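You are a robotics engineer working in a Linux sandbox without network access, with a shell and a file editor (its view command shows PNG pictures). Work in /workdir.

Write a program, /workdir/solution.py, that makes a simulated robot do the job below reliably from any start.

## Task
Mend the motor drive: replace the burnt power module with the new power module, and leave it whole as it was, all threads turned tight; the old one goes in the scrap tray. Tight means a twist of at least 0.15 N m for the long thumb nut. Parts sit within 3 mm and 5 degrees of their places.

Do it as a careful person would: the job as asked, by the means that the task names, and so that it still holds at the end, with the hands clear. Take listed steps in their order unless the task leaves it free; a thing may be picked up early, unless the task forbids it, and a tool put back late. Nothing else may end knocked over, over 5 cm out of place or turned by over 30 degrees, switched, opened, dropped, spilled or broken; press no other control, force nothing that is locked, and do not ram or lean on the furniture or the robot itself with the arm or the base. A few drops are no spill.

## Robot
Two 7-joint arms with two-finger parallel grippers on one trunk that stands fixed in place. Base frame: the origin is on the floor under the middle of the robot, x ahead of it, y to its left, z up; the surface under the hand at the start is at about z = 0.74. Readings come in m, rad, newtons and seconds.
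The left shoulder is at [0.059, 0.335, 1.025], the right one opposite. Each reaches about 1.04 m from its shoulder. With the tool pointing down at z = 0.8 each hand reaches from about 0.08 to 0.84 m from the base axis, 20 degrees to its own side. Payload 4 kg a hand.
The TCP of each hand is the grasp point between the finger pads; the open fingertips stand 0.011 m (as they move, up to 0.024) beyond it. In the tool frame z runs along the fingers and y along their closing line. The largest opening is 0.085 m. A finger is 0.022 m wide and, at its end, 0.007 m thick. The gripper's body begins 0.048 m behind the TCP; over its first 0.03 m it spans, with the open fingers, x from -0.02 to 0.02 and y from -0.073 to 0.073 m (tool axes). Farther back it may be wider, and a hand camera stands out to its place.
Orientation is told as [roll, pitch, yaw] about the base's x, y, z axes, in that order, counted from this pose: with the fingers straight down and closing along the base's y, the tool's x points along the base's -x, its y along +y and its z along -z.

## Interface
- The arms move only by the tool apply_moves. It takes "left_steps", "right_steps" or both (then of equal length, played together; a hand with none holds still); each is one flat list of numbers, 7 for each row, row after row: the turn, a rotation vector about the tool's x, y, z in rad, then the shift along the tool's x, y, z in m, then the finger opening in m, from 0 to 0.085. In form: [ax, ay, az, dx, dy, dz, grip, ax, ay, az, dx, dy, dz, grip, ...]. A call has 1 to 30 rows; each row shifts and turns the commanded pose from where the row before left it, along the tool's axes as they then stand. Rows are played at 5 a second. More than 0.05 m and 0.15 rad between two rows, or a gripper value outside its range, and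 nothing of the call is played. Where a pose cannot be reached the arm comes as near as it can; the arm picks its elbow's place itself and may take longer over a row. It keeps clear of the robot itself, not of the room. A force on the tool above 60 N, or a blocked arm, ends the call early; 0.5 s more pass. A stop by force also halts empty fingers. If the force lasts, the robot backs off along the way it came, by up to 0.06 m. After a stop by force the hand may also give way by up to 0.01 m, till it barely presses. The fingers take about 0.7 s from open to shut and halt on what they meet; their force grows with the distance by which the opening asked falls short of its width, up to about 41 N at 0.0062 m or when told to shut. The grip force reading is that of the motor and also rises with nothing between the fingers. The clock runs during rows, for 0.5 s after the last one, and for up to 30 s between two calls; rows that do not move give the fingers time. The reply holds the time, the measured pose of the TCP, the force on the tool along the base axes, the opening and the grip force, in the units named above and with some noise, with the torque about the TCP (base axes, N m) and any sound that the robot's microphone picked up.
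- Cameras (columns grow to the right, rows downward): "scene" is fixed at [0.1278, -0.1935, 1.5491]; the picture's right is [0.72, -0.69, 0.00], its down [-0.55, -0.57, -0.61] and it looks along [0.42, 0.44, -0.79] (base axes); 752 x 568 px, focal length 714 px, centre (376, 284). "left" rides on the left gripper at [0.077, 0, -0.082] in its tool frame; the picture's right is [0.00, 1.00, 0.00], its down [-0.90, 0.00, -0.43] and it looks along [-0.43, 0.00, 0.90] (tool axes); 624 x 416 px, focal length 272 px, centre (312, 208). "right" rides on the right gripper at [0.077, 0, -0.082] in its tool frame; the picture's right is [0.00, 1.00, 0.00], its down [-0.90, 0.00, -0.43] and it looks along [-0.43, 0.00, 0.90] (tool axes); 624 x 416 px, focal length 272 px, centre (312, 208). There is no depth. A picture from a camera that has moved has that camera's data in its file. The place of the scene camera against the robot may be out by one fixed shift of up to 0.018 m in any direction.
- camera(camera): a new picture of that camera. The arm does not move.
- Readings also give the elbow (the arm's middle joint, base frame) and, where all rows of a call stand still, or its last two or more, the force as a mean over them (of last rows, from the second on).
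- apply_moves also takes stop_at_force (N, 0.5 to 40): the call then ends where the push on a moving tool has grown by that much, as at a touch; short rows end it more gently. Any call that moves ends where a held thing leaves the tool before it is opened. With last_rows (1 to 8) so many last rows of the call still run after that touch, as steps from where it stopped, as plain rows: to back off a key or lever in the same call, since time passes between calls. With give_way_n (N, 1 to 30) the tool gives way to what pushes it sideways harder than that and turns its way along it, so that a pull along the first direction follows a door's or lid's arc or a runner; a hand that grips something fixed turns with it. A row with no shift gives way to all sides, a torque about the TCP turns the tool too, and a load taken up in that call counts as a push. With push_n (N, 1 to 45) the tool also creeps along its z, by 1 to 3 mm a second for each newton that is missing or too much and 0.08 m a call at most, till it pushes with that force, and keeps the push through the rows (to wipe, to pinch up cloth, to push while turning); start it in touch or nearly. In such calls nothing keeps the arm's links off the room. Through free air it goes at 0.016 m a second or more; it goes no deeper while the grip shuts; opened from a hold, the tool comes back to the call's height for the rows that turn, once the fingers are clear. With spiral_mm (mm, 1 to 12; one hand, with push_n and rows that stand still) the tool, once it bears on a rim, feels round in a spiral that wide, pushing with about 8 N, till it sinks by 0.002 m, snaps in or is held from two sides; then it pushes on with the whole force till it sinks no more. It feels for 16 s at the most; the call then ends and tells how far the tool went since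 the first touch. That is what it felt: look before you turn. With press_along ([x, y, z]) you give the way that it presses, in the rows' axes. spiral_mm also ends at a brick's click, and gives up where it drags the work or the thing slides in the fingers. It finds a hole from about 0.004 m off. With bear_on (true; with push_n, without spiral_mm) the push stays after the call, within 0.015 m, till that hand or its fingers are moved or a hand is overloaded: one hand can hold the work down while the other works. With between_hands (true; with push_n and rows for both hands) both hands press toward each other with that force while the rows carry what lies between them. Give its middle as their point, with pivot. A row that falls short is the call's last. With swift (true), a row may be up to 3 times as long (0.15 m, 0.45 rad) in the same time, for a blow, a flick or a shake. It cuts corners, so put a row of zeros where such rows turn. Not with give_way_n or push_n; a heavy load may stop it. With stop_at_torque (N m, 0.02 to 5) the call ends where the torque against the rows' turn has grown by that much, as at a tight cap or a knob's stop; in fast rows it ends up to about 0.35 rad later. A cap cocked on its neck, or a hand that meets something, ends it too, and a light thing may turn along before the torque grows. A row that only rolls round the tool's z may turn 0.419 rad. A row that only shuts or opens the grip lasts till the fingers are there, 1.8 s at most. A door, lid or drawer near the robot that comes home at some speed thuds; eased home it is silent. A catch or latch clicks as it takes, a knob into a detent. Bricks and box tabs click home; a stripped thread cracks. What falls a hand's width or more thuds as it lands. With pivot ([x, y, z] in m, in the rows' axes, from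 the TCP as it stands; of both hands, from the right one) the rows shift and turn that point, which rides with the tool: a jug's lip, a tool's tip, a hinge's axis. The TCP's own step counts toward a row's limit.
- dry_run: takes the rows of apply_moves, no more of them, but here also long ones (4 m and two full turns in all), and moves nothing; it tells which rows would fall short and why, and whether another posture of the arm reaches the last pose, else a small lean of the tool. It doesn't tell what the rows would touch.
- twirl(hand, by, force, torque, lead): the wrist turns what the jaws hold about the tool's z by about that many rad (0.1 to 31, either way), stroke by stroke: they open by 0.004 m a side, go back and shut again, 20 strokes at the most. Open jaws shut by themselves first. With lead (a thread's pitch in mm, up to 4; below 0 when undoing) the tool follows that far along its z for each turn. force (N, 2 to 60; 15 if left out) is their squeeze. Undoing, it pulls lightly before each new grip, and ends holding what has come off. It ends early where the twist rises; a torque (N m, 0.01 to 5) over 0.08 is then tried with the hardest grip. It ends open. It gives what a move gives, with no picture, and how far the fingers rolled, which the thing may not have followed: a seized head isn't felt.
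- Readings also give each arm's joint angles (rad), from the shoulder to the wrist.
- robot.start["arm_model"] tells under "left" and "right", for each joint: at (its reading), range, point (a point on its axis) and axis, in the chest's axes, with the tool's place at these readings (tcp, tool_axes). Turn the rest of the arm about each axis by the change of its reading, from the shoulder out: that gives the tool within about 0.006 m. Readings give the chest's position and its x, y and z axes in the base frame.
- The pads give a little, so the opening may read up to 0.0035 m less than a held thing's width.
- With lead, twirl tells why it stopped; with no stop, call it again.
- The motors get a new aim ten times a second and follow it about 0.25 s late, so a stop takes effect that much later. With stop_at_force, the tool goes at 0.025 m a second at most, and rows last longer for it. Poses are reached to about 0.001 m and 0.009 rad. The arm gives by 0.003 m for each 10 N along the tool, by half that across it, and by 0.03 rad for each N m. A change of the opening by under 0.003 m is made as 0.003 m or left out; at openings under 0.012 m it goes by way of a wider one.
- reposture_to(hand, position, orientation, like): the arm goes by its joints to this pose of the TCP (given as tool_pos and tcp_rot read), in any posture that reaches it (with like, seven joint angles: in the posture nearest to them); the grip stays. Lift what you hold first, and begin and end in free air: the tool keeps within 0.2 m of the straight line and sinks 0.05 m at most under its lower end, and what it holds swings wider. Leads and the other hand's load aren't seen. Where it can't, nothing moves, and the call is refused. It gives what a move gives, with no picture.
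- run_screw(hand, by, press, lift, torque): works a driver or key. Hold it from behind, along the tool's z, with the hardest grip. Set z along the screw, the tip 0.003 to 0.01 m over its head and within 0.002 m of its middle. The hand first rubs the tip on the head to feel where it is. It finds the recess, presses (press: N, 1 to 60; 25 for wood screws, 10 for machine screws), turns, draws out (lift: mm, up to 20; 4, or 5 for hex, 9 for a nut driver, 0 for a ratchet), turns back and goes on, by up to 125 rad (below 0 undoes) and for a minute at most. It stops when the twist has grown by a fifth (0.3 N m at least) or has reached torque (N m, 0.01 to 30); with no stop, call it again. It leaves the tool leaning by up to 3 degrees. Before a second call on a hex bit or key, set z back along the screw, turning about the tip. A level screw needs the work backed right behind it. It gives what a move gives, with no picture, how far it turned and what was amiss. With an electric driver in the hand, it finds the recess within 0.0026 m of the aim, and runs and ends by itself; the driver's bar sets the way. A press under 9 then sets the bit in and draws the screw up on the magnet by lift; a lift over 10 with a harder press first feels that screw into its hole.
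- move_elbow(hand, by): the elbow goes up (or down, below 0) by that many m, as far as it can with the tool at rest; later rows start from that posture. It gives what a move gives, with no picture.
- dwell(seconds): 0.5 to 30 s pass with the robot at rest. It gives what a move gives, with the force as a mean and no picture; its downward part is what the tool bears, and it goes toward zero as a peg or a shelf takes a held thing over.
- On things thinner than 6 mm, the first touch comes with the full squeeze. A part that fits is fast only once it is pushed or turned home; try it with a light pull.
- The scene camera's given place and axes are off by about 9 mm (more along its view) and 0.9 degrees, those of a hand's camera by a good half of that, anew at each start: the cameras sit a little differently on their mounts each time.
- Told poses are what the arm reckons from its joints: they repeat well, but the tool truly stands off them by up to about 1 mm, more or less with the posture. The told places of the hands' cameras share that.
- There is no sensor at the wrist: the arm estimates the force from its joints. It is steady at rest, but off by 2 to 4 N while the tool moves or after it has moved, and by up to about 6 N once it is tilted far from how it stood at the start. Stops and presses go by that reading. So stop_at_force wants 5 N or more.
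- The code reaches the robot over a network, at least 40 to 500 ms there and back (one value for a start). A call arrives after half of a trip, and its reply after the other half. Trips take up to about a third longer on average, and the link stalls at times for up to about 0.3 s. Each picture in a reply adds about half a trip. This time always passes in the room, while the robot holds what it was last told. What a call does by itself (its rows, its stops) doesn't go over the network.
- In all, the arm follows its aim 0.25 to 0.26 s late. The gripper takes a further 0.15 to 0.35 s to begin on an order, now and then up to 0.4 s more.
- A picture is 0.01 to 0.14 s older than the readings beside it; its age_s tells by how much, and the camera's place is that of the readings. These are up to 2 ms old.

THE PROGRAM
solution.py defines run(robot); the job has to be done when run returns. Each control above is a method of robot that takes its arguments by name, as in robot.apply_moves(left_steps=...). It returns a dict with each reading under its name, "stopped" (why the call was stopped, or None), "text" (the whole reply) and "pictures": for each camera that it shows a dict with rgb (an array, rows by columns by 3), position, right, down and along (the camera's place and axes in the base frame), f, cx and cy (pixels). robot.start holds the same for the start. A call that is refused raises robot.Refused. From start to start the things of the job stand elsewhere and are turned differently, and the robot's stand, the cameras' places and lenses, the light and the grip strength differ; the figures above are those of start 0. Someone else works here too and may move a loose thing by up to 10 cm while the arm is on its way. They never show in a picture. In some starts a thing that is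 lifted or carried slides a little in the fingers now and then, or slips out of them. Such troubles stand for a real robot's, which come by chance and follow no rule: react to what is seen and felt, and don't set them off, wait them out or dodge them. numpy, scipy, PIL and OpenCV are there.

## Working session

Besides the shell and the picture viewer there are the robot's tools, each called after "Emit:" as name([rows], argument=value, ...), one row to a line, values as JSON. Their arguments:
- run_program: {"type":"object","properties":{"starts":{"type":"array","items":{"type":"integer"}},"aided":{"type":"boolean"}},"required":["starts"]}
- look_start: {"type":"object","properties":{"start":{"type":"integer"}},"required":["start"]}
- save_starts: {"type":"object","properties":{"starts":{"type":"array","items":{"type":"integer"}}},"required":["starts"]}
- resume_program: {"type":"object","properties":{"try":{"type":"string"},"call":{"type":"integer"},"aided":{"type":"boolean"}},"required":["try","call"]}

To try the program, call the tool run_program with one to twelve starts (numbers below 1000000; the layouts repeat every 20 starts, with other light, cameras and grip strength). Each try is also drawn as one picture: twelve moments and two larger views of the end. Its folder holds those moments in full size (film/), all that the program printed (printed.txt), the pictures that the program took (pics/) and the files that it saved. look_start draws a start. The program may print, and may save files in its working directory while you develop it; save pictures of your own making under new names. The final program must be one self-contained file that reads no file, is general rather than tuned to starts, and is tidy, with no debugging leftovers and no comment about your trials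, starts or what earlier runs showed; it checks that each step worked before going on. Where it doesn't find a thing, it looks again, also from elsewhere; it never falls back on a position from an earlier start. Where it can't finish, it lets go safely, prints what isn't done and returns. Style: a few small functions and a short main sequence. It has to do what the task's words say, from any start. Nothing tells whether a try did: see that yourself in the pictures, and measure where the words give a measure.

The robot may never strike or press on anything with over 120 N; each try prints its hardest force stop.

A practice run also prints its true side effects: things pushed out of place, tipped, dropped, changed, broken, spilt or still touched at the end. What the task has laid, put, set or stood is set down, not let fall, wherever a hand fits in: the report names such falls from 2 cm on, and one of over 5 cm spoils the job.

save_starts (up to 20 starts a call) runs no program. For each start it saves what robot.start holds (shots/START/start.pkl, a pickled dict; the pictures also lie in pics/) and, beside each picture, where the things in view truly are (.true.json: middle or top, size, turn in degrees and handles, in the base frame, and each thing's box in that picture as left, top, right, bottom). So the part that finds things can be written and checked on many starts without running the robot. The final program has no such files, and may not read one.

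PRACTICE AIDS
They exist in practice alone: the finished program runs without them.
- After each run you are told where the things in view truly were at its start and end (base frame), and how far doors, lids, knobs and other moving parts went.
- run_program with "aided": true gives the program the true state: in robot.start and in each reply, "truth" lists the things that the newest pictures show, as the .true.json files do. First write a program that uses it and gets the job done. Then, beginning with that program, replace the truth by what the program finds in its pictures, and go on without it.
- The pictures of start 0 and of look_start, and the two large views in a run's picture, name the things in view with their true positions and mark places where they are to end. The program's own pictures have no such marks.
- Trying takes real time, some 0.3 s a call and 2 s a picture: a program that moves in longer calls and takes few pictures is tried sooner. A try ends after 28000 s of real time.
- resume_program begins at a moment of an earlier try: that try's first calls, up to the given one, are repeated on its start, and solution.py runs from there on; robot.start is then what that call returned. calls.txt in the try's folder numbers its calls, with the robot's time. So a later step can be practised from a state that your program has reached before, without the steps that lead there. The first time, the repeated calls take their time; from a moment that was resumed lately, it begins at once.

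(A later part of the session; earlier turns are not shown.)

Emit:
run_program(starts=[100,101,102,103,104,105,106,107,108,109,110,111])

```text
start 100: the program ran to its end; ended at 1266 s after 412 calls; force stops 0; side effects: none; picture: runs/024_start100/film.png
truly, at the start (base frame, m): motor drive base middle [0.484, 0.062, 0.764], turned -72.0 degrees; new power module middle [0.51, -0.106, 0.749], turned -88.0 degrees; module cooler middle [0.484, 0.062, 0.788], turned -72.0 degrees; long thumb nut middle [0.47, 0.103, 0.796], turned -72.0 degrees; long thumb nut middle [0.497, 0.02, 0.796], turned -72.0 degrees; burnt power module middle [0.484, 0.062, 0.764], turned -72.0 degrees; scrap top [0.484, 0.276, 0.744], turned -66.0 degrees; scrap tray middle [0.484, 0.276, 0.754], turned -66.0 degrees; yellow patch lead middle [0.513, -0.312, 0.743]; yellow patch plug middle [0.622, -0.288, 0.746], turned -90.0 degrees; yellow patch plug middle [0.622, -0.336, 0.746], turned -90.0 degrees; radio module middle [0.581, 0.475, 0.749], turned -90.0 degrees; red patch plug middle [0.622, -0.392, 0.746], turned -90.0 degrees; red patch lead middle [0.513, -0.416, 0.743]; clip-in fan middle [0.651, 0.465, 0.749], turned -90.0 degrees; four-pole plug middle [0.576, 0.535, 0.751], turned -90.0 degrees
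truly, at the end (base frame, m): motor drive base middle [0.483, 0.063, 0.764], turned -72.0 degrees; new power module middle [0.484, 0.063, 0.764], turned -72.0 degrees; module cooler middle [0.484, 0.063, 0.787], turned -72.0 degrees; long thumb nut middle [0.497, 0.021, 0.796], turned -50.0 degrees; long thumb nut middle [0.47, 0.105, 0.796], turned -38.0 degrees; burnt power module middle [0.482, 0.275, 0.753], turned 24.0 degrees; scrap top [0.484, 0.276, 0.744], turned -66.0 degrees; red patch lead middle [0.513, -0.416, 0.743]; radio module middle [0.581, 0.475, 0.749], turned -90.0 degrees; four-pole plug middle [0.576, 0.535, 0.751], turned -90.0 degrees; yellow patch lead middle [0.513, -0.312, 0.743]; red patch plug middle [0.622, -0.44, 0.746], turned -90.0 degrees; scrap tray middle [0.484, 0.276, 0.754], turned -66.0 degrees; red patch plug middle [0.622, -0.392, 0.746], turned -90.0 degrees; three-pole plug middle [0.641, 0.535, 0.751], turned -90.0 degrees; clip-in fan middle [0.651, 0.465, 0.749], turned -90.0 degrees

start 101: the program ran to its end; ended at 1356 s after 492 calls; force stops 0; side effects: none; picture: runs/024_start101/film.png
truly, at the start (base frame, m): motor drive base middle [0.643, -0.081, 0.764], turned -142.0 degrees; new power module middle [0.498, -0.183, 0.749], turned -85.0 degrees; module cooler middle [0.643, -0.081, 0.788], turned -142.0 degrees; long thumb nut middle [0.677, -0.054, 0.796], turned -142.0 degrees; long thumb nut middle [0.608, -0.109, 0.796], turned -142.0 degrees; burnt power module middle [0.643, -0.081, 0.764], turned -142.0 degrees; scrap top [0.383, 0.062, 0.744], turned 166.0 degrees; scrap tray middle [0.383, 0.062, 0.754], turned 166.0 degrees; yellow patch plug middle [0.573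, -0.388, 0.746], turned -90.0 degrees; yellow patch lead middle [0.464, -0.412, 0.743]; yellow patch plug middle [0.573, -0.436, 0.746], turned -90.0 degrees; radio module middle [0.53, 0.375, 0.749], turned -90.0 degrees; red patch plug middle [0.573, -0.492, 0.746], turned -90.0 degrees; clip-in fan middle [0.6, 0.365, 0.749], turned -90.0 degrees; red patch lead middle [0.464, -0.516, 0.743]; four-pole plug middle [0.525, 0.435, 0.751], turned -90.0 degrees
truly, at the end (base frame, m): motor drive base middle [0.643, -0.081, 0.764], turned -142.0 degrees; new power module middle [0.643, -0.081, 0.764], turned -143.0 degrees; module cooler middle [0.644, -0.081, 0.787], turned -142.0 degrees; long thumb nut middle [0.678, -0.054, 0.796], turned 131.0 degrees; long thumb nut middle [0.608, -0.108, 0.796], turned 139.0 degrees; burnt power module middle [0.382, 0.06, 0.753], turned -105.0 degrees; scrap top [0.383, 0.062, 0.744], turned 166.0 degrees; red patch lead middle [0.464, -0.516, 0.743]; yellow patch lead middle [0.464, -0.412, 0.743]; red patch plug middle [0.573, -0.492, 0.746], turned -90.0 degrees; yellow patch plug middle [0.573, -0.436, 0.746], turned -90.0 degrees; red patch plug middle [0.573, -0.54, 0.746], turned -90.0 degrees; yellow patch plug middle [0.573, -0.388, 0.746], turned -90.0 degrees; green patch plug middle [0.573, -0.594, 0.746], turned -90.0 degrees
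Trying again: the cooler is not where it was.

start 102: the program ran to its end; ended at 1254 s after 397 calls; force stops 0; side effects: none; picture: runs/024_start102/film.png
truly, at the start (base frame, m): motor drive base middle [0.492, 0.054, 0.764], turned -99.0 degrees; new power module middle [0.477, -0.08, 0.749], turned -78.0 degrees; module cooler middle [0.492, 0.054, 0.788], turned -99.0 degrees; long thumb nut middle [0.499, 0.097, 0.796], turned -99.0 degrees; long thumb nut middle [0.485, 0.011, 0.796], turned -99.0 degrees; burnt power module middle [0.492, 0.054, 0.764], turned -99.0 degrees; scrap top [0.465, 0.264, 0.744], turned -102.0 degrees; yellow patch plug middle [0.523, -0.288, 0.746], turned -90.0 degrees; yellow patch plug middle [0.523, -0.336, 0.746], turned -90.0 degrees; clip-in fan middle [0.55, 0.465, 0.749], turned -90.0 degrees; scrap tray middle [0.465, 0.264, 0.754], turned -102.0 degrees; yellow patch lead middle [0.413, -0.312, 0.743]; radio module middle [0.48, 0.475, 0.749], turned -90.0 degrees; three-pole plug middle [0.54, 0.535, 0.751], turned -90.0 degrees; stub antenna middle [0.595, 0.557, 0.772], turned 90.0 degrees; four-pole plug middle [0.475, 0.535, 0.751], turned -90.0 degrees
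truly, at the end (base frame, m): motor drive base middle [0.49, 0.055, 0.764], turned -99.0 degrees; new power module middle [0.49, 0.055, 0.764], turned -99.0 degrees; module cooler middle [0.491, 0.055, 0.787], turned -99.0 degrees; long thumb nut middle [0.497, 0.098, 0.796], turned 13.0 degrees; long thumb nut middle [0.483, 0.011, 0.796], turned 33.0 degrees; burnt power module middle [0.464, 0.264, 0.753], turned -11.0 degrees; scrap top [0.465, 0.264, 0.744], turned -102.0 degrees; radio module middle [0.48, 0.475, 0.749], turned -90.0 degrees; four-pole plug middle [0.475, 0.535, 0.751], turned -90.0 degrees; red patch lead middle [0.414, -0.416, 0.743]; green patch plug middle [0.523, -0.494, 0.746], turned -90.0 degrees; red patch plug middle [0.523, -0.44, 0.746], turned -90.0 degrees; clip-in fan middle [0.55, 0.465, 0.749], turned -90.0 degrees; red patch plug middle [0.523, -0.392, 0.746], turned -90.0 degrees; stub antenna middle [0.595, 0.557, 0.772], turned 90.0 degrees; yellow patch lead middle [0.413, -0.312, 0.743]

start 103: the program ran to its end; ended at 1260 s after 410 calls; force stops 0; side effects: none; picture: runs/024_start103/film.png
truly, at the start (base frame, m): motor drive base middle [0.478, 0.075, 0.764], turned -62.0 degrees; new power module middle [0.449, -0.055, 0.749], turned -78.0 degrees; module cooler middle [0.478, 0.075, 0.788], turned -62.0 degrees; long thumb nut middle [0.457, 0.113, 0.796], turned -62.0 degrees; long thumb nut middle [0.499, 0.036, 0.796], turned -62.0 degrees; burnt power module middle [0.478, 0.075, 0.764], turned -62.0 degrees; scrap top [0.602, 0.302, 0.744], turned -112.0 degrees; scrap tray middle [0.602, 0.302, 0.754], turned -112.0 degrees; radio module middle [0.581, 0.525, 0.749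], turned -90.0 degrees; clip-in fan middle [0.651, 0.515, 0.749], turned -90.0 degrees; four-pole plug middle [0.576, 0.585, 0.751], turned -90.0 degrees; three-pole plug middle [0.641, 0.585, 0.751], turned -90.0 degrees; yellow patch lead middle [0.513, -0.262, 0.743]; stub antenna middle [0.696, 0.607, 0.772], turned 90.0 degrees; yellow patch plug middle [0.622, -0.238, 0.746], turned -90.0 degrees; brass thumb nut middle [0.695, 0.645, 0.755], turned 90.0 degrees
truly, at the end (base frame, m): motor drive base middle [0.477, 0.074, 0.764], turned -62.0 degrees; new power module middle [0.476, 0.075, 0.764], turned -62.0 degrees; module cooler middle [0.477, 0.074, 0.787], turned -62.0 degrees; long thumb nut middle [0.456, 0.113, 0.796], turned -43.0 degrees; long thumb nut middle [0.497, 0.036, 0.796], turned -24.0 degrees; burnt power module middle [0.602, 0.302, 0.753], turned -22.0 degrees; scrap top [0.602, 0.302, 0.744], turned -112.0 degrees; red patch lead middle [0.513, -0.366, 0.743]; radio module middle [0.581, 0.525, 0.749], turned -90.0 degrees; four-pole plug middle [0.576, 0.585, 0.751], turned -90.0 degrees; green patch plug middle [0.623, -0.444, 0.746], turned -90.0 degrees; red patch plug middle [0.622, -0.39, 0.746], turned -90.0 degrees; clip-in fan middle [0.651, 0.515, 0.749], turned -90.0 degrees; three-pole plug middle [0.641, 0.585, 0.751], turned -90.0 degrees; red patch plug middle [0.622, -0.342, 0.746], turned -90.0 degrees; yellow patch lead middle [0.513, -0.262, 0.743]

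start 104: the program ran to its end; ended at 1401 s after 465 calls; force stops 0; side effects: none; picture: runs/024_start104/film.png
truly, at the start (base frame, m): motor drive base middle [0.444, -0.043, 0.764], turned -132.0 degrees; new power module middle [0.438, -0.188, 0.749], turned -99.0 degrees; module cooler middle [0.444, -0.043, 0.788], turned -132.0 degrees; long thumb nut middle [0.473, -0.01, 0.796], turned -132.0 degrees; long thumb nut middle [0.414, -0.075, 0.796], turned -132.0 degrees; burnt power module middle [0.444, -0.043, 0.764], turned -132.0 degrees; scrap top [0.442, 0.196, 0.744], turned -82.0 degrees; scrap tray middle [0.442, 0.196, 0.754], turned -82.0 degrees; yellow patch plug middle [0.573, -0.338, 0.746], turned -90.0 degrees; yellow patch lead middle [0.464, -0.362, 0.743]; yellow patch plug middle [0.573, -0.386, 0.746], turned -90.0 degrees; motor drive leaflet middle [0.797, 0.053, 0.873], turned -85.0 degrees; red patch plug middle [0.573, -0.442, 0.746], turned -90.0 degrees; red patch lead middle [0.464, -0.466, 0.743]; red patch plug middle [0.573, -0.49, 0.746], turned -90.0 degrees; clip-in fan middle [0.6, 0.415, 0.749], turned -90.0 degrees
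truly, at the end (base frame, m): motor drive base middle [0.443, -0.043, 0.764], turned -134.0 degrees; new power module middle [0.443, -0.043, 0.764], turned -134.0 degrees; module cooler middle [0.443, -0.044, 0.787], turned -134.0 degrees; long thumb nut middle [0.473, -0.011, 0.796], turned -34.0 degrees; long thumb nut middle [0.413, -0.075, 0.796], turned -18.0 degrees; burnt power module middle [0.441, 0.195, 0.753], turned -172.0 degrees; scrap top [0.442, 0.196, 0.744], turned -82.0 degrees; red patch lead middle [0.464, -0.466, 0.743]; four-pole plug middle [0.525, 0.485, 0.751], turned -90.0 degrees; radio module middle [0.53, 0.425, 0.749], turned -90.0 degrees; yellow patch lead middle [0.464, -0.362, 0.743]; red patch plug middle [0.573, -0.49, 0.746], turned -90.0 degrees; red patch plug middle [0.573, -0.442, 0.746], turned -90.0 degrees; green patch plug middle [0.573, -0.544, 0.746], turned -90.0 degrees; three-pole plug middle [0.59, 0.485, 0.751], turned -90.0 degrees; yellow patch plug middle [0.573, -0.386, 0.746], turned -90.0 degrees
Trying again: the new power module is not where it was.

start 105: the program ran to its end; ended at 1339 s after 426 calls; force stops 0; side effects: none; picture: runs/024_start105/film.png
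truly, at the start (base frame, m): motor drive base middle [0.61, -0.017, 0.764], turned -113.0 degrees; new power module middle [0.481, -0.153, 0.749], turned -103.0 degrees; module cooler middle [0.61, -0.017, 0.788], turned -113.0 degrees; long thumb nut middle [0.627, 0.023, 0.796], turned -113.0 degrees; long thumb nut middle [0.593, -0.058, 0.796], turned -113.0 degrees; burnt power module middle [0.61, -0.017, 0.764], turned -113.0 degrees; scrap top [0.557, 0.231, 0.744], turned -88.0 degrees; scrap tray middle [0.557, 0.231, 0.754], turned -88.0 degrees; radio module middle [0.53, 0.425, 0.749], turned -90.0 degrees; clip-in fan middle [0.6, 0.415, 0.749], turned -90.0 degrees; yellow patch lead middle [0.464, -0.362, 0.743]; yellow patch plug middle [0.573, -0.338, 0.746], turned -90.0 degrees; four-pole plug middle [0.525, 0.485, 0.751], turned -90.0 degrees; yellow patch plug middle [0.573, -0.386, 0.746], turned -90.0 degrees; three-pole plug middle [0.59, 0.485, 0.751], turned -90.0 degrees; stub antenna middle [0.645, 0.507, 0.772], turned 90.0 degrees
truly, at the end (base frame, m): motor drive base middle [0.61, -0.017, 0.764], turned -114.0 degrees; module cooler middle [0.61, -0.017, 0.787], turned -113.0 degrees; long thumb nut middle [0.592, -0.057, 0.796], turned -87.0 degrees; long thumb nut middle [0.628, 0.024, 0.796], turned -80.0 degrees; burnt power module middle [0.557, 0.231, 0.753], turned -178.0 degrees; scrap top [0.557, 0.231, 0.744], turned -88.0 degrees; red patch lead middle [0.464, -0.466, 0.743]; four-pole plug middle [0.525, 0.485, 0.751], turned -90.0 degrees; radio module middle [0.53, 0.425, 0.749], turned -90.0 degrees; yellow patch lead middle [0.464, -0.362, 0.743]; red patch plug middle [0.573, -0.49, 0.746], turned -90.0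 degrees; red patch plug middle [0.573, -0.442, 0.746], turned -90.0 degrees; green patch plug middle [0.573, -0.544, 0.746], turned -90.0 degrees; three-pole plug middle [0.59, 0.485, 0.751], turned -90.0 degrees; yellow patch plug middle [0.573, -0.386, 0.746], turned -90.0 degrees; clip-in fan middle [0.6, 0.415, 0.749], turned -90.0 degrees
Trying again: the cooler is not where it was.

start 106: the program ran to its end; ended at 1223 s after 398 calls; force stops 0; side effects: none; picture: runs/024_start106/film.png
truly, at the start (base frame, m): motor drive base middle [0.414, -0.033, 0.764], turned -42.0 degrees; new power module middle [0.454, -0.172, 0.749], turned -65.0 degrees; module cooler middle [0.414, -0.033, 0.788], turned -42.0 degrees; long thumb nut middle [0.381, -0.003, 0.796], turned -42.0 degrees; long thumb nut middle [0.447, -0.062, 0.796], turned -42.0 degrees; burnt power module middle [0.414, -0.033, 0.764], turned -42.0 degrees; scrap top [0.503, 0.17, 0.744], turned -79.0 degrees; yellow patch plug middle [0.572, -0.338, 0.746], turned -90.0 degrees; yellow patch lead middle [0.463, -0.362, 0.743]; scrap tray middle [0.503, 0.17, 0.754], turned -79.0 degrees; yellow patch plug middle [0.572, -0.386, 0.746], turned -90.0 degrees; red patch plug middle [0.572, -0.442, 0.746], turned -90.0 degrees; red patch lead middle [0.463, -0.466, 0.743]; red patch plug middle [0.572, -0.49, 0.746], turned -90.0 degrees; radio module middle [0.531, 0.425, 0.749], turned -90.0 degrees; green patch plug middle [0.573, -0.544, 0.746], turned -90.0 degrees
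truly, at the end (base frame, m): motor drive base middle [0.414, -0.032, 0.764], turned -42.0 degrees; new power module middle [0.414, -0.032, 0.764], turned -42.0 degrees; module cooler middle [0.414, -0.031, 0.787], turned -42.0 degrees; long thumb nut middle [0.382, -0.003, 0.796], turned -29.0 degrees; long thumb nut middle [0.447, -0.062, 0.796], turned -1.0 degrees; burnt power module middle [0.502, 0.17, 0.753], turned 11.0 degrees; scrap top [0.503, 0.17, 0.744], turned -79.0 degrees; red patch lead middle [0.463, -0.466, 0.743]; four-pole plug middle [0.526, 0.485, 0.751], turned -90.0 degrees; radio module middle [0.531, 0.425, 0.749], turned -90.0 degrees; yellow patch lead middle [0.463, -0.362, 0.743]; red patch plug middle [0.572, -0.49, 0.746], turned -90.0 degrees; red patch plug middle [0.572, -0.442, 0.746], turned -90.0 degrees; green patch plug middle [0.573, -0.544, 0.746], turned -90.0 degrees; three-pole plug middle [0.591, 0.485, 0.751], turned -90.0 degrees; yellow patch plug middle [0.572, -0.386, 0.746], turned -90.0 degrees

start 107: the program ran to its end; ended at 1560 s after 477 calls; force stops 0; side effects: none; picture: runs/024_start107/film.png
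truly, at the start (base frame, m): motor drive base middle [0.516, 0.028, 0.764], turned -41.0 degrees; new power module middle [0.631, -0.123, 0.749], turned -66.0 degrees; module cooler middle [0.516, 0.028, 0.788], turned -41.0 degrees; long thumb nut middle [0.483, 0.058, 0.796], turned -41.0 degrees; long thumb nut middle [0.549, -0.001, 0.796], turned -41.0 degrees; burnt power module middle [0.516, 0.028, 0.764], turned -41.0 degrees; scrap top [0.536, 0.252, 0.744], turned -86.0 degrees; yellow patch plug middle [0.573, -0.288, 0.746], turned -90.0 degrees; yellow patch lead middle [0.463, -0.312, 0.743]; yellow patch plug middle [0.573, -0.336, 0.746], turned -90.0 degrees; scrap tray middle [0.536, 0.252, 0.754], turned -86.0 degrees; red patch plug middle [0.573, -0.392, 0.746], turned -90.0 degrees; red patch lead middle [0.464, -0.416, 0.743]; red patch plug middle [0.573, -0.44, 0.746], turned -90.0 degrees; radio module middle [0.53, 0.475, 0.749], turned -90.0 degrees; green patch plug middle [0.573, -0.494, 0.746], turned -90.0 degrees
truly, at the end (base frame, m): motor drive base middle [0.514, 0.028, 0.764], turned -41.0 degrees; new power module middle [0.515, 0.029, 0.764], turned -41.0 degrees; module cooler middle [0.515, 0.029, 0.787], turned -41.0 degrees; long thumb nut middle [0.548, -0.001, 0.796], turned 152.0 degrees; long thumb nut middle [0.481, 0.057, 0.796], turned 107.0 degrees; burnt power module middle [0.536, 0.252, 0.753], turned 4.0 degrees; scrap top [0.536, 0.252, 0.744], turned -86.0 degrees; red patch lead middle [0.464, -0.416, 0.743]; radio module middle [0.53, 0.475, 0.749], turned -90.0 degrees; four-pole plug middle [0.525, 0.535, 0.751], turned -90.0 degrees; green patch plug middle [0.573, -0.494, 0.746], turned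 -90.0 degrees; red patch plug middle [0.573, -0.44, 0.746], turned -90.0 degrees; three-pole plug middle [0.59, 0.535, 0.751], turned -90.0 degrees; red patch plug middle [0.573, -0.392, 0.746], turned -90.0 degrees; clip-in fan middle [0.6, 0.465, 0.749], turned -90.0 degrees; yellow patch lead middle [0.463, -0.312, 0.743]
Trying again: the thumb nut is not where it was.

start 108: the program ran to its end; ended at 1286 s after 443 calls; force stops 0; side effects: none; picture: runs/024_start108/film.png
truly, at the start (base frame, m): motor drive base middle [0.6, -0.106, 0.764], turned -141.0 degrees; new power module middle [0.487, -0.253, 0.749], turned -100.0 degrees; module cooler middle [0.6, -0.106, 0.788], turned -141.0 degrees; long thumb nut middle [0.634, -0.079, 0.796], turned -141.0 degrees; long thumb nut middle [0.566, -0.134, 0.796], turned -141.0 degrees; burnt power module middle [0.6, -0.106, 0.764], turned -141.0 degrees; scrap top [0.454, 0.112, 0.744], turned -57.0 degrees; scrap tray middle [0.454, 0.112, 0.754], turned -57.0 degrees; radio module middle [0.53, 0.325, 0.749], turned -90.0 degrees; clip-in fan middle [0.6, 0.315, 0.749], turned -90.0 degrees; four-pole plug middle [0.525, 0.385, 0.751], turned -90.0 degrees; three-pole plug middle [0.59, 0.385, 0.751], turned -90.0 degrees; yellow patch plug middle [0.573, -0.438, 0.746], turned -90.0 degrees; yellow patch lead middle [0.464, -0.462, 0.743]; stub antenna middle [0.645, 0.407, 0.772], turned 90.0 degrees; yellow patch plug middle [0.573, -0.486, 0.746], turned -90.0 degrees
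truly, at the end (base frame, m): motor drive base middle [0.6, -0.105, 0.764], turned -141.0 degrees; new power module middle [0.6, -0.105, 0.764], turned -141.0 degrees; module cooler middle [0.6, -0.105, 0.787], turned -141.0 degrees; long thumb nut middle [0.634, -0.078, 0.796], turned 138.0 degrees; long thumb nut middle [0.566, -0.133, 0.796], turned -118.0 degrees; burnt power module middle [0.455, 0.112, 0.753], turned -147.0 degrees; scrap top [0.454, 0.112, 0.744], turned -57.0 degrees; yellow patch lead middle [0.464, -0.462, 0.743]; red patch lead middle [0.464, -0.566, 0.743]; yellow patch plug middle [0.573, -0.486, 0.746], turned -90.0 degrees; yellow patch plug middle [0.573, -0.438, 0.746], turned -90.0 degrees; red patch plug middle [0.573, -0.542, 0.746], turned -90.0 degrees; computer board middle [0.54, 0.675, 0.771], turned -90.0 degrees; stub antenna middle [0.645, 0.407, 0.772], turned 90.0 degrees; brass thumb nut middle [0.645, 0.485, 0.755], turned 90.0 degrees; brass thumb nut middle [0.645, 0.445, 0.755], turned 90.0 degrees

start 109: the program ran to its end; ended at 1442 s after 469 calls; force stops 0; side effects: none; picture: runs/024_start109/film.png
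truly, at the start (base frame, m): motor drive base middle [0.612, 0.071, 0.764], turned -122.0 degrees; new power module middle [0.486, -0.085, 0.749], turned -84.0 degrees; module cooler middle [0.612, 0.071, 0.788], turned -122.0 degrees; long thumb nut middle [0.635, 0.108, 0.796], turned -122.0 degrees; long thumb nut middle [0.588, 0.034, 0.796], turned -122.0 degrees; burnt power module middle [0.612, 0.071, 0.764], turned -122.0 degrees; scrap top [0.424, 0.088, 0.744], turned -101.0 degrees; scrap tray middle [0.424, 0.088, 0.754], turned -101.0 degrees; yellow patch plug middle [0.572, -0.238, 0.746], turned -90.0 degrees; yellow patch lead middle [0.463, -0.262, 0.743]; yellow patch plug middle [0.572, -0.286, 0.746], turned -90.0 degrees; red patch plug middle [0.572, -0.342, 0.746], turned -90.0 degrees; red patch lead middle [0.463, -0.366, 0.743]; red patch plug middle [0.572, -0.39, 0.746], turned -90.0 degrees; green patch plug middle [0.573, -0.444, 0.746], turned -90.0 degrees; motor drive leaflet middle [0.849, 0.102, 0.873], turned -102.0 degrees
truly, at the end (base frame, m): motor drive base middle [0.611, 0.071, 0.764], turned -123.0 degrees; module cooler middle [0.611, 0.07, 0.787], turned -123.0 degrees; long thumb nut middle [0.587, 0.034, 0.796], turned 59.0 degrees; long thumb nut middle [0.635, 0.108, 0.796], turned 161.0 degrees; burnt power module middle [0.424, 0.087, 0.753], turned 169.0 degrees; scrap top [0.424, 0.088, 0.744], turned -101.0 degrees; radio module middle [0.531, 0.525, 0.749], turned -90.0 degrees; red patch lead middle [0.463, -0.366, 0.743]; four-pole plug middle [0.526, 0.585, 0.751], turned -90.0 degrees; green patch plug middle [0.573, -0.444, 0.746], turned -90.0 degrees; red patch plug middle [0.572, -0.39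, 0.746], turned -90.0 degrees; clip-in fan middle [0.601, 0.515, 0.749], turned -90.0 degrees; three-pole plug middle [0.591, 0.585, 0.751], turned -90.0 degrees; red patch plug middle [0.572, -0.342, 0.746], turned -90.0 degrees; yellow patch lead middle [0.463, -0.262, 0.743]; stub antenna middle [0.646, 0.607, 0.772], turned 90.0 degrees
Trying again: the new power module is not where it was.

start 110: the program ran to its end; ended at 1584 s after 495 calls; force stops 0; side effects: none; picture: runs/024_start110/film.png
truly, at the start (base frame, m): motor drive base middle [0.479, 0.161, 0.764], turned -96.0 degrees; new power module middle [0.522, -0.096, 0.749], turned -86.0 degrees; module cooler middle [0.479, 0.161, 0.788], turned -96.0 degrees; long thumb nut middle [0.483, 0.204, 0.796], turned -96.0 degrees; long thumb nut middle [0.474, 0.117, 0.796], turned -96.0 degrees; scrap top [0.632, 0.168, 0.744], turned -97.0 degrees; yellow patch plug middle [0.622, -0.338, 0.746], turned -90.0 degrees; yellow patch lead middle [0.513, -0.362, 0.743]; radio module middle [0.581, 0.425, 0.749], turned -90.0 degrees; yellow patch plug middle [0.622, -0.386, 0.746], turned -90.0 degrees; scrap tray middle [0.632, 0.168, 0.754], turned -97.0 degrees; four-pole plug middle [0.576, 0.485, 0.751], turned -90.0 degrees; clip-in fan middle [0.651, 0.415, 0.749], turned -90.0 degrees; three-pole plug middle [0.641, 0.485, 0.751], turned -90.0 degrees; red patch plug middle [0.622, -0.442, 0.746], turned -90.0 degrees; red patch lead middle [0.513, -0.466, 0.743]
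truly, at the end (base frame, m): motor drive base middle [0.477, 0.161, 0.764], turned -96.0 degrees; new power module middle [0.477, 0.161, 0.764], turned -97.0 degrees; module cooler middle [0.477, 0.161, 0.787], turned 83.0 degrees; long thumb nut middle [0.482, 0.205, 0.796], turned -73.0 degrees; long thumb nut middle [0.472, 0.117, 0.796], turned -55.0 degrees; burnt power module middle [0.633, 0.169, 0.753], turned -97.0 degrees; scrap top [0.632, 0.168, 0.744], turned -97.0 degrees; red patch lead middle [0.513, -0.466, 0.743]; four-pole plug middle [0.576, 0.485, 0.751], turned -90.0 degrees; yellow patch lead middle [0.513, -0.362, 0.743]; radio module middle [0.581, 0.425, 0.749], turned -90.0 degrees; red patch plug middle [0.622, -0.49, 0.746], turned -90.0 degrees; red patch plug middle [0.622, -0.442, 0.746], turned -90.0 degrees; green patch plug middle [0.623, -0.544, 0.746], turned -90.0 degrees; three-pole plug middle [0.641, 0.485, 0.751], turned -90.0 degrees; yellow patch plug middle [0.622, -0.386, 0.746], turned -90.0 degrees
Trying again: the cooler slipped out of the fingers.
Trying again: the thumb nut is not where it was.

start 111: the program ran to its end; ended at 1449 s after 501 calls; force stops 0; side effects: none; picture: runs/024_start111/film.png
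truly, at the start (base frame, m): motor drive base middle [0.399, 0.015, 0.764], turned -95.0 degrees; new power module middle [0.503, -0.195, 0.749], turned -80.0 degrees; module cooler middle [0.399, 0.015, 0.788], turned -95.0 degrees; long thumb nut middle [0.403, 0.059, 0.796], turned -95.0 degrees; long thumb nut middle [0.396, -0.029, 0.796], turned -95.0 degrees; burnt power module middle [0.399, 0.015, 0.764], turned -95.0 degrees; scrap top [0.438, 0.229, 0.744], turned -119.0 degrees; yellow patch plug middle [0.523, -0.338, 0.746], turned -90.0 degrees; yellow patch plug middle [0.523, -0.386, 0.746], turned -90.0 degrees; yellow patch lead middle [0.414, -0.362, 0.743]; scrap tray middle [0.438, 0.229, 0.754], turned -119.0 degrees; red patch plug middle [0.523, -0.442, 0.746], turned -90.0 degrees; radio module middle [0.48, 0.425, 0.749], turned -90.0 degrees; clip-in fan middle [0.55, 0.415, 0.749], turned -90.0 degrees; red patch lead middle [0.414, -0.466, 0.743]; four-pole plug middle [0.475, 0.485, 0.751], turned -90.0 degrees
truly, at the end (base frame, m): motor drive base middle [0.399, 0.015, 0.764], turned -95.0 degrees; new power module middle [0.4, 0.015, 0.764], turned -96.0 degrees; module cooler middle [0.4, 0.016, 0.787], turned -95.0 degrees; long thumb nut middle [0.395, -0.029, 0.796], turned -77.0 degrees; long thumb nut middle [0.404, 0.059, 0.796], turned -69.0 degrees; burnt power module middle [0.438, 0.229, 0.753], turned -29.0 degrees; scrap top [0.438, 0.229, 0.744], turned -119.0 degrees; four-pole plug middle [0.475, 0.485, 0.751], turned -90.0 degrees; red patch lead middle [0.414, -0.466, 0.743]; radio module middle [0.48, 0.425, 0.749], turned -90.0 degrees; red patch plug middle [0.523, -0.49, 0.746], turned -90.0 degrees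; red patch plug middle [0.523, -0.442, 0.746], turned -90.0 degrees; three-pole plug middle [0.54, 0.485, 0.751], turned -90.0 degrees; green patch plug middle [0.523, -0.544, 0.746], turned -90.0 degrees; yellow patch lead middle [0.414, -0.362, 0.743]; yellow patch plug middle [0.523, -0.386, 0.746], turned -90.0 degrees
Trying again: the new power module slipped out of the fingers.
```

View /workdir/runs/024_start110/film.png

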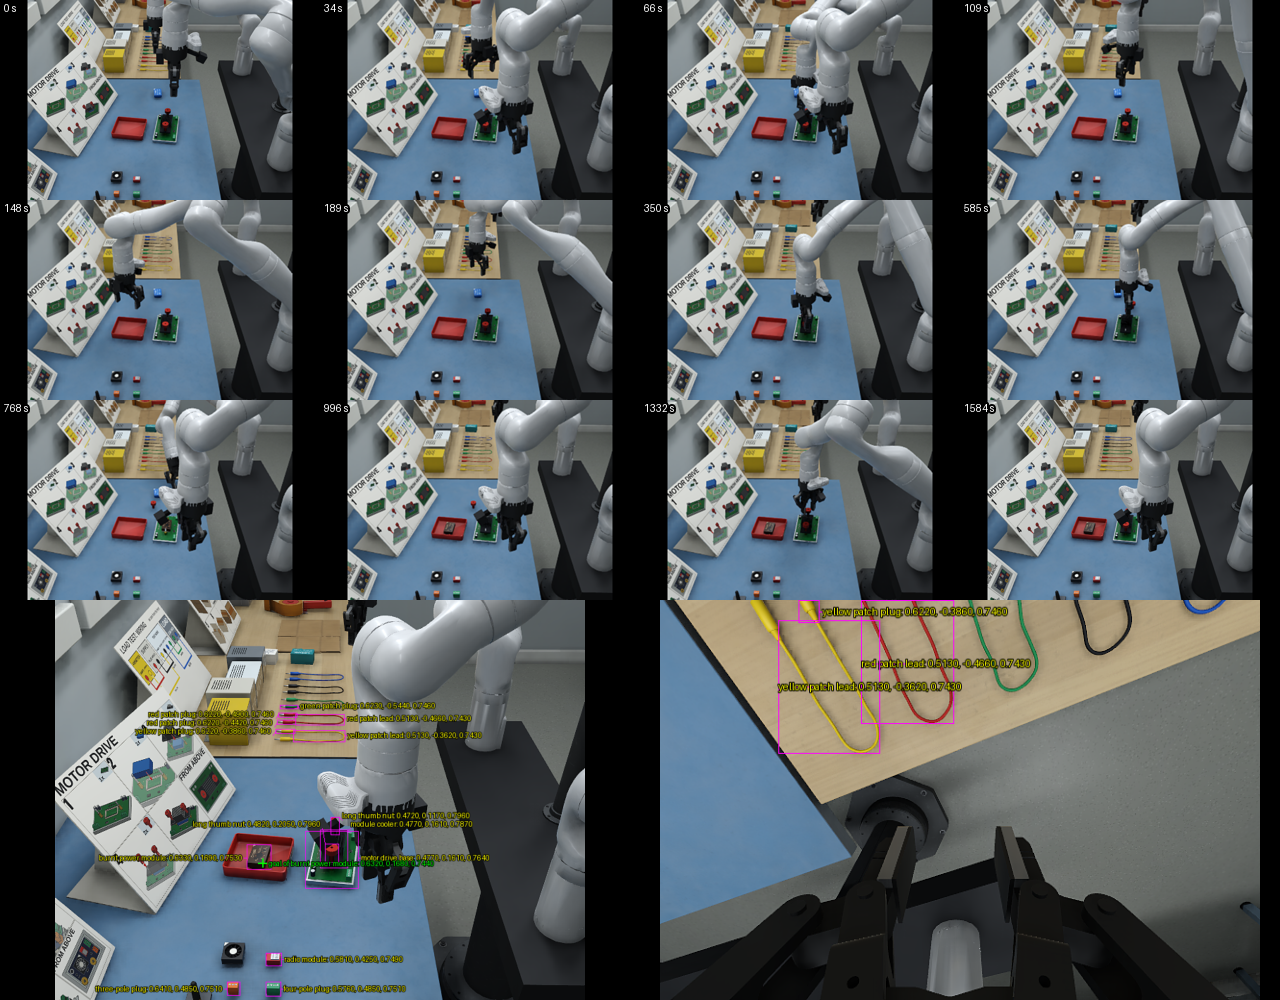

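```bash
cd /workdir; ls runs/024_start110 runs/024_start110/pics | head -30; grep -n "left the tool" runs/024_start110/calls.txt | cut -c1-250; head -c 600 runs/024_start110/calls.txt
```

```text
runs/024_start110:
calls.txt
film
film.png
pics
printed.txt
solution.py

runs/024_start110/pics:
000_left.json
000_left.png
000_right.json
000_right.png
000_scene.json
000_scene.png
006_right.json
006_right.png
009_right.json
009_right.png
011_right.json
011_right.png
014_right.json
014_right.png
016_right.json
016_right.png
019_right.json
019_right.png
022_right.json
022_right.png
026_right.json
1 8.1 s reposture_to
2 16.2 s reposture_to
3 19.4 s apply_moves
4 19.7 s camera
5 23.6 s apply_moves
6 23.9 s camera
7 27.9 s apply_moves
8 28.2 s camera
9 34.3 s apply_moves
10 34.6 s camera
11 38.5 s apply_moves
12 38.8 s camera
13 42.8 s apply_moves
14 43.1 s camera
15 51.5 s apply_moves
16 51.8 s camera
17 56.0 s apply_moves
18 57.7 s apply_moves
19 58.0 s camera
20 59.9 s apply_moves
21 61.3 s apply_moves
22 61.6 s camera
23 65.8 s apply_moves
24 66.2 s camera
25 75.6 s apply_moves
26 76.0 s camera
27 80.3 s reposture_to
28 85.3 s apply_moves
29 85.7 s camera
30 90.0 s apply_moves
31 91.6
```

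```bash
cd /workdir && sed -n '100,200p' runs/024_start110/calls.txt | grep -v "camera" | awk '{printf "%s(%s)%s ", $1,$2,substr($4,1,5)}'; echo; ls runs/024_start110/pics | grep png | tr '\n' ' ' | cut -c1-1800; cat dev/mont.py
```

```text
100(445.7)apply 102(447.6)apply 104(450.5)apply 106(452.4)apply 107(514.4)twirl 109(516.3)apply 110(585.3)twirl 112(587.2)apply 113(654.4)twirl 114(655.9)apply 116(663.3)apply 117(666.1)apply 119(668.5)apply 121(671.9)apply 123(673.9)apply 124(675.1)apply 126(677.3)apply 127(678.7)apply 128(680.8)apply 130(682.7)apply 132(685.8)apply 134(687.8)apply 135(689.7)apply 136(691.1)apply 138(694.3)apply 139(696.0)apply 140(697.4)apply 141(699.0)apply 143(703.2)apply 145(707.4)apply 147(727.7)apply 148(733.1)repos 149(734.5)apply 150(739.6)apply 151(741.1)apply 153(743.2)apply 155(746.2)apply 157(748.0)apply 158(750.1)apply 159(752.0)apply 161(754.0)apply 162(757.0)apply 163(759.0)apply 165(761.5)apply 167(765.6)apply 169(767.6)apply 170(768.8)apply 171(770.2)apply 172(772.3)apply 173(778.3)apply 175(782.4)apply 177(786.6)apply 179(796.4)apply 180(801.5)repos 181(803.0)apply 182(807.0)apply 184(809.1)apply 186(812.2)apply 188(814.1)apply 189(816.0)apply 190(817.6)apply 192(821.0)apply 194(823.2)apply 196(826.6)apply 198(828.9)apply 199(830.1)apply 
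000_left.png 000_right.png 000_scene.png 006_right.png 009_right.png 011_right.png 014_right.png 016_right.png 019_right.png 022_right.png 026_right.png 029_right.png 032_right.png 035_right.png 039_left.png 043_left.png 046_left.png 049_left.png 052_left.png 054_left.png 057_left.png 059_left.png 062_left.png 064_left.png 067_left.png 070_left.png 072_left.png 075_left.png 079_left.png 081_left.png 084_left.png 087_left.png 089_left.png 091_left.png 095_left.png 097_left.png 099_left.png 104_left.png 108_left.png 113_left.png 116_left.png 118_left.png 120_left.png 123_left.png 128_left.png 130_left.png 132_left.png 136_left.png 140_left.png 145_left.png 148_left.png 150_left.png 152_left.png 155_left.png 159_left.png 161_left.png 163_left.png 168_left.png 173_left.png 175_left.png 177_left.png 184_right.png 186_right.png 188_right.png 192_right.png 196_right.png 198_right.png 200_right.png 207_right.png 209_right.png 211_right.png 216_left.png 219_left.png 221_left.png 225_left.png 227_left.png 229_left.png 231_left.png 234_left.png 238_left.png 240_left.png 242_left.png 246_left.png 248_left.png 251_left.png 253_left.png 255_left.png 258_left.png 261_left.png 265_left.png 267_left.png 269_left.png 273_left.png 275_left.png 277_left.png 279_left.png 281_left.png 285_left.png 288_left.png 292_left.png 294_left.png 296_left.png 298_left.png 304_right.png 306_right.png 309_right.png 313_right.png 317_right.png 319_right.png 321_right.png 327_right.png 329_right.png 331_right.png 337_left.png 339_left.png 341_left.png 345_left.png 347_left.png 349_left.png 351_left.png 353_left.png 356_left.png 359_left.png 363_left.png 365_left.png 367_left.png 371_left.png 375_left.png 379_left.png 384_left.png 386_left.png 388_left.png 392_left.png 394_left.png 396_left.png 398_left.png
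import sys, numpy as np, cv2
def mont(ims, out, cols=2, scale=1.0):
    ims=[cv2.imread(i) if isinstance(i,str) else i for i in ims]
    h=max(i.shape[0] for i in ims); w=max(i.shape[1] for i in ims)
    ims=[cv2.copyMakeBorder(i,0,h-i.shape[0],0,w-i.shape[1],cv2.BORDER_CONSTANT) for i in ims]
    while len(ims)%cols: ims.append(np.zeros_like(ims[0]))
    m=np.vstack([np.hstack(ims[k:k+cols]) for k in range(0,len(ims),cols)])
    if scale!=1: m=cv2.resize(m,None,fx=scale,fy=scale,interpolation=cv2.INTER_CUBIC if scale>1 else cv2.INTER_AREA)
    cv2.imwrite(out,m)
if __name__=='__main__':
    mont(sys.argv[4:], sys.argv[1], int(sys.argv[2]), float(sys.argv[3]))
```

```bash
cd /workdir && P=runs/024_start110/pics && python dev/mont.py tmp/m.png 3 0.62 $P/163_left.png $P/168_left.png $P/173_left.png $P/175_left.png $P/177_left.png $P/184_right.png $P/188_right.png $P/192_right.png $P/200_right.png
```

```text
(no output)
```

View /workdir/tmp/m.png

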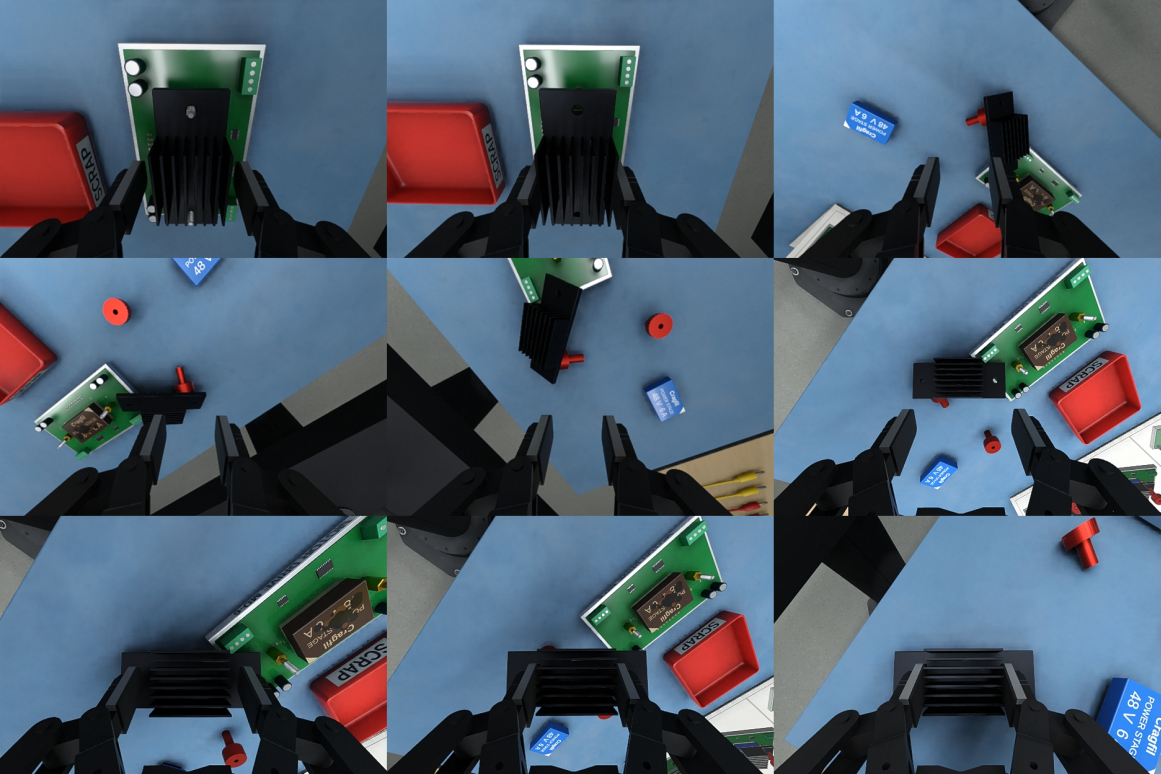

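```bash
cd /workdir && wc -l dev/mock*.py && cat dev/mock.py | cut -c1-220
```

```text
119 dev/mock.py
"""Crude kinematic stand-in for the robot, to catch slips of logic."""
import sys,os,pickle,json,glob; sys.path[:0]=['/workdir']
import solution as S
from solution import pose,level,mapped,inv,norm,np,cv2,Rotation,turn_of,heading,wrap,raised,tilt
LENS=pose([-.077,0,.082]); LENS[:3,:3]=Rotation.from_matrix(np.diag([-1,1,-1])@np.array([[0,1,0],[-.9,0,-.435],[-.435,0,.9]]).T).as_matrix()
COL={'motor drive base':[(235,235,235),(40,120,60),(225,225,215),(40,100,55)]+[(230,230,230)]*4+[(70,170,120)]*2+[(190,150,40),(170,170,170)]*2,
 'new power module':[(30,95,200),(240,240,240),(45,45,50)],'burnt power module':[(75,48,36),(190,180,150),(45,45,50)],'module cooler':[(45,45,52),(15,15,18),(90,110,120),(90,110,120)],
 'long thumb nut':[(200,45,40),(235,70,60),(30,5,5)],'scrap tray':[(190,45,40)]}
class Body:
    def __init__(s,name,shape,T,w=0): s.name,s.shape,s.T,s.w,s.turns=name,shape,T,w,None; s.c=np.vstack([p.corners for p in shape])
class Mock:
    class Refused(Exception): pass
    def __init__(s,n,events=None):
        st=pickle.load(open(f'/workdir/shots/{n}/start.pkl','rb')); T={}; s.events=events or {}; s.rng=np.random.default_rng(n); s.lifts=0
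        for f in glob.glob(f'/workdir/shots/{n}/pics/*.true.json'):
            j=json.load(open(f)); j=j if isinstance(j,list) else j['things']
            for t in j: T.setdefault(t['name'],t)
        P=lambda n: level([*T[n]['centre'][:2],.74],np.radians(T[n]['yaw'])); D=P('motor drive base')
        s.drive=Body('motor drive base',S.BOARD,D); s.tray=Body('scrap tray',[S.box(110,130,0,4)],P('scrap tray')); s.tray.shape=S.TRAY
        s.parts=[Body('new power module',S.MODULE,P('new power module'),.037),Body('burnt power module',S.MODULE,D@S.SOCKET,.037),Body('module cooler',S.COOLER,D@S.COOLER_SEAT,.044)]+[Body('long thumb nut',S.NUT,D@x,.025
        for b in s.parts[3:]: b.turns=39.
        s.H={a:pose(st[a+'_tool_pos']) for a in('left','right')}; s.w=dict(left=.085,right=.085); s.held=dict(left=None,right=None); s.clock=0; s.n=0
        s.err={a:pose(s.rng.normal(0,.003,3),s.rng.normal(0,.005,3)) for a in s.H}; s.q7={a:0 for a in s.H}
        s.start=s.reply(); s.start['pictures']={a:s.picture(a) for a in s.H}
    def truth(s): return [dict(name=b.name,centre=mapped(b.T,[0,0,b.c[:,2].max()/2]).round(3).tolist(),yaw=round(np.degrees(heading(b.T))),tilt=round(np.degrees(tilt(b.T)))) for b in [s.drive,s.tray]+s.parts]
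    def reply(s,stopped=None,text=''):
        r=dict(clock=s.clock,stopped=stopped,text=text,truth=s.truth())
        for a,H in s.H.items():
            g=1 if a=='left' else -1; d=H[:2,3]-[.06,.335*g]; q7=wrap(np.pi-g*(heading(H)-np.arctan2(d[1],d[0])))
            r.update({a+'_tool_pos':H[:3,3].round(4).tolist(),a+'_tcp_rot':Rotation.from_matrix(H[:3,:3]).as_euler('xyz').round(3).tolist(),a+'_width':s.w[a],a+'_wrist_force':[0,0,0],a+'_torque':[0,0,.4*bool(s.held[a] an
        return r
    def picture(s,a):
        C=s.H[a]@LENS; R=C@s.err[a]; K=2; im=np.full((416*K,624*K,3),(110,145,178),np.uint8); zb=np.full(im.shape[:2],9.,np.float32)
        px=lambda L:(np.array([312,208])+272*L[:,:2]/np.maximum(L[:,2:],.01))*K-.5
        hand=[S.box(22,7,t,t+38,y=g*(s.w[a]*500+3.5)) for t in [2500*(s.w[a]-.011)**2-24.3] for g in(1,-1)]+[S.box(30,30,25,60,y=g*(s.w[a]*500+22)) for g in (1,-1)]
        for shape,T,cols in [(b.shape if b is not s.tray else [S.box(110,130,0,4)]+[S.box(3,130,4,27,x=x) for x in(-53.5,53.5)]+[S.box(110,3,4,27,y=y) for y in(-63.5,63.5)],b.T,COL[b.name]*5) for b in [s.drive,s.tray]+s.
            M=inv(R)@T
            for p,col in zip(shape,cols):
                L=mapped(M,p.corners); n=len(L)//2
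                if L[:,2].min()<.012: continue
                faces=[[i,(i+1)%n,(i+1)%n+n,i+n] for i in range(n)]+[list(range(n)),list(range(n,2*n))]
                for f,N in zip(faces,p.normals):
                    Nc=M[:3,:3]@N; d=Nc@L[f[0]]
                    if d>=0: continue
                    P=px(L[f]); lo=np.maximum(P.min(0).astype(int)-1,0); hi=np.minimum(P.max(0).astype(int)+2,im.shape[1::-1])
                    if (hi<=lo).any(): continue
                    yy,xx=np.mgrid[lo[1]:hi[1],lo[0]:hi[0]]; m=np.ones(xx.shape,bool); sg=np.sign(cv2.contourArea(np.float32(P),True))
                    for A,B in zip(P,np.roll(P,-1,0)): m&=sg*((B[0]-A[0])*(yy-A[1])-(B[1]-A[1])*(xx-A[0]))>=0
                    z=d/(Nc[0]*((xx+.5)/K-312)/272+Nc[1]*((yy+.5)/K-208)/272+Nc[2]+1e-12); m&=(z<zb[yy,xx])&(z>0)
                    zb[yy[m],xx[m]]=z[m]; im[yy[m],xx[m]]=np.array(col)*(.5+.5*max(0,(T[:3,:3]@N)[2]))
        im=cv2.resize(im,None,fx=1/K,fy=1/K,interpolation=cv2.INTER_AREA); im=np.clip(im+s.rng.normal(0,2,im.shape),0,255).astype(np.uint8)
        return dict(rgb=im,position=C[:3,3],right=C[:3,0],down=C[:3,1],along=C[:3,2],f=272,cx=312,cy=208)
    def camera(s,camera):
        s.n+=1; p=s.picture(camera); cv2.imwrite(f'pics/{s.n:03d}_{camera}.png',p['rgb'][...,::-1]); return dict(stopped=None,text='',truth=s.truth(),pictures={camera:p})
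    def floor(s,b):
        L=inv(s.drive.T)@b.T; Lt=inv(s.tray.T)@b.T; r=norm(L[:2,3])
        if abs(Lt[0,3])<.05 and abs(Lt[1,3])<.06: return .744
        if abs(L[0,3])>.08 or abs(L[1,3])>.048: return .74
        if b.w==.025: return .7838 if norm(abs(L[:2,3])-[.044,0])<.0012 else .788
        if b.w==.044: return .7736 if r<.0012 else .788
        return .7547 if r<.0012 and L[0,0]>.999 else .7588
    def grip(s,a,g):
        H=s.H[a]
        if s.held[a] and g>s.w[a]+.002:
            b=s.held[a][0]; s.held[a]=None; low=mapped(b.T,b.c)[:,2].min(); fall=low-s.floor(b)
            if fall>.003: S.say('MOCK fall',b.name,fall)
            if b.turns is None: b.T=raised(b.T,-fall); s.settle(b)
            if b.w==.025 and abs(s.floor(b)-.7838)<1e-5 and b.turns is None: b.turns=0.
        if not s.held[a]:
            for b in s.parts:
                P=mapped(inv(H)@b.T,S.points_of([(b.shape,np.eye(4))])); P=P[(abs(P[:,0])<.011)&(P[:,2]>-.022)&(P[:,2]<.015)]
                if len(P) and abs(P[:,1]).max()<s.w[a]/2+.001 and np.ptp(P[:,1])>g:
                    b.T=H@pose([0,-(P[:,1].max()+P[:,1].min())/2,0])@inv(H)@b.T; s.held[a]=(b,inv(H)@b.T,b.T[2,3]); s.w[a]=np.ptp(P[:,1]); return
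            s.w[a]=g
    def settle(s,b):
        ups=[np.array(u,float) for u in [(0,0,1),(0,0,-1),(1,0,0),(-1,0,0),(0,1,0),(0,-1,0)]]; up=b.T[2,:3]
        if b.w==.025: r=S.unit(up*[1,1,0]+1e-9); ups=ups[:2]+[r*.949+[0,0,.316]]
        u=max(ups,key=lambda u:u@up); ax=np.cross(b.T[:3,:3]@u,[0,0,1]); ang=np.arcsin(min(1,norm(ax)))
        if ang>.15: S.say('MOCK topples',b.name,np.degrees(ang))
        c=mapped(b.T,b.c.mean(0)); b.T=pose(c,S.unit(ax)*ang)@pose(-c)@b.T; b.T=raised(b.T,s.floor(b)-mapped(b.T,b.c)[:,2].min())
    def apply_moves(s,left_steps=None,right_steps=None,stop_at_force=None,**kw):
        s.n+=1; a='left' if left_steps else 'right'; rows=np.reshape(left_steps or right_steps,(-1,7)); F=np.array([-1,1,-1]); assert len(rows)<=30
        for r in rows:
            assert norm(r[:3])<=.15 and norm(r[3:6])<=.05 and 0<=r[6]<=.085,r
            s.grip(a,r[6]); s.clock+=.2; s.H[a]=s.H[a]@pose(r[3:6]*F,r[:3]*F); g=1 if a=='left' else -1
            if norm(mapped(s.H[a],[0,0,.309])-[.06,.335*g,1.025])>.735: return s.reply(None,'out of reach')
            if abs(s.reply()[a+'_joint angles'][6])>3.0 and s.n>4: S.say('MOCK wrist limit')
            low=S.points_of([(S.hand_shape(s.w[a])[1::3],s.H[a])])[:,2].min()+.001
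            if low<.74: S.say('MOCK fingers in bench',low)
            if s.held[a]:
                b,L,z0=s.held[a]; b.T=s.H[a]@L; d=s.floor(b)-mapped(b.T,b.c)[:,2].min()
                if b.turns is not None and b.T[2,3]>z0+.003:
                    assert b.turns<=0,'lifting the drive'; b.turns=None
                if d>1e-4 and r[5]>0 and b.turns is None:
                    s.H[a]=raised(s.H[a],d); b.T=s.H[a]@L
                    if not stop_at_force: S.say('MOCK hard contact',b.name,d)
                    return s.reply('force')
                if z0 and b.T[2,3]>z0+.012:
                    s.held[a]=(b,L,0) if 0 else (b,L,None); s.lifts+=1; ev=s.events.get(s.lifts)
                    if ev: return ev(s,a,b) or s.reply()
        return s.reply()
    def twirl(s,hand,by,force,torque,lead):
        s.n+=1; s.clock+=60; H=s.H[hand]; b=min(s.parts[3:],key=lambda b:norm(b.T[:2,3]-H[:2,3])); assert norm(b.T[:2,3]-H[:2,3])<.002 and b.turns is not None
        new=np.clip(b.turns+by,0,39); d=new-b.turns; b.turns=new; b.T=raised(b.T,-d*.0008/6.283); s.H[hand]=raised(H,-d*.0008/6.283)@level((0,0,0),s.rng.uniform(-1,1)); s.w[hand]=.0376; s.held[hand]=None; stop=None
        if new==0: s.grip(hand,0); s.H[hand]=raised(s.H[hand],.005); b.T=raised(b.T,.005); b.turns=None; stop='it has come off its thread and is still held'
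        if new==39: stop='the twist at the wrist rose to the torque asked for'
        return s.reply(stop,f'fingers rolled: {d:.3f}')
    def reposture_to(s,hand,position,orientation,like=None):
        s.n+=1; s.H[hand]=pose(position,Rotation.from_euler('xyz',orientation).as_rotvec()); return s.reply()
def drop(turn,shift):
    def ev(s,a,b):
        s.held[a]=None; s.w[a]=0; b.T=pose(b.T[:3,3]+[*shift,0],(0,0,s.rng.uniform(-3,3)))@pose(turn=turn); s.settle(b); S.say('MOCK drop',b.name); return s.reply('a held thing left the tool')
    return ev
def slide(dz):
    def ev(s,a,b): s.held[a]=(b,raised(s.held[a][1],-dz),None)
    return ev
if __name__=='__main__':
    D='/workdir/runs/'+os.environ.get('M','mock'); os.makedirs(D+'/pics',exist_ok=True); os.chdir(D); os.system('rm -f pics/*')
    m=Mock(int(sys.argv[1]),eval(sys.argv[2]) if len(sys.argv)>2 else None); S.run(m); print(S.truth_line(),[b.turns for b in m.parts[3:]])
```

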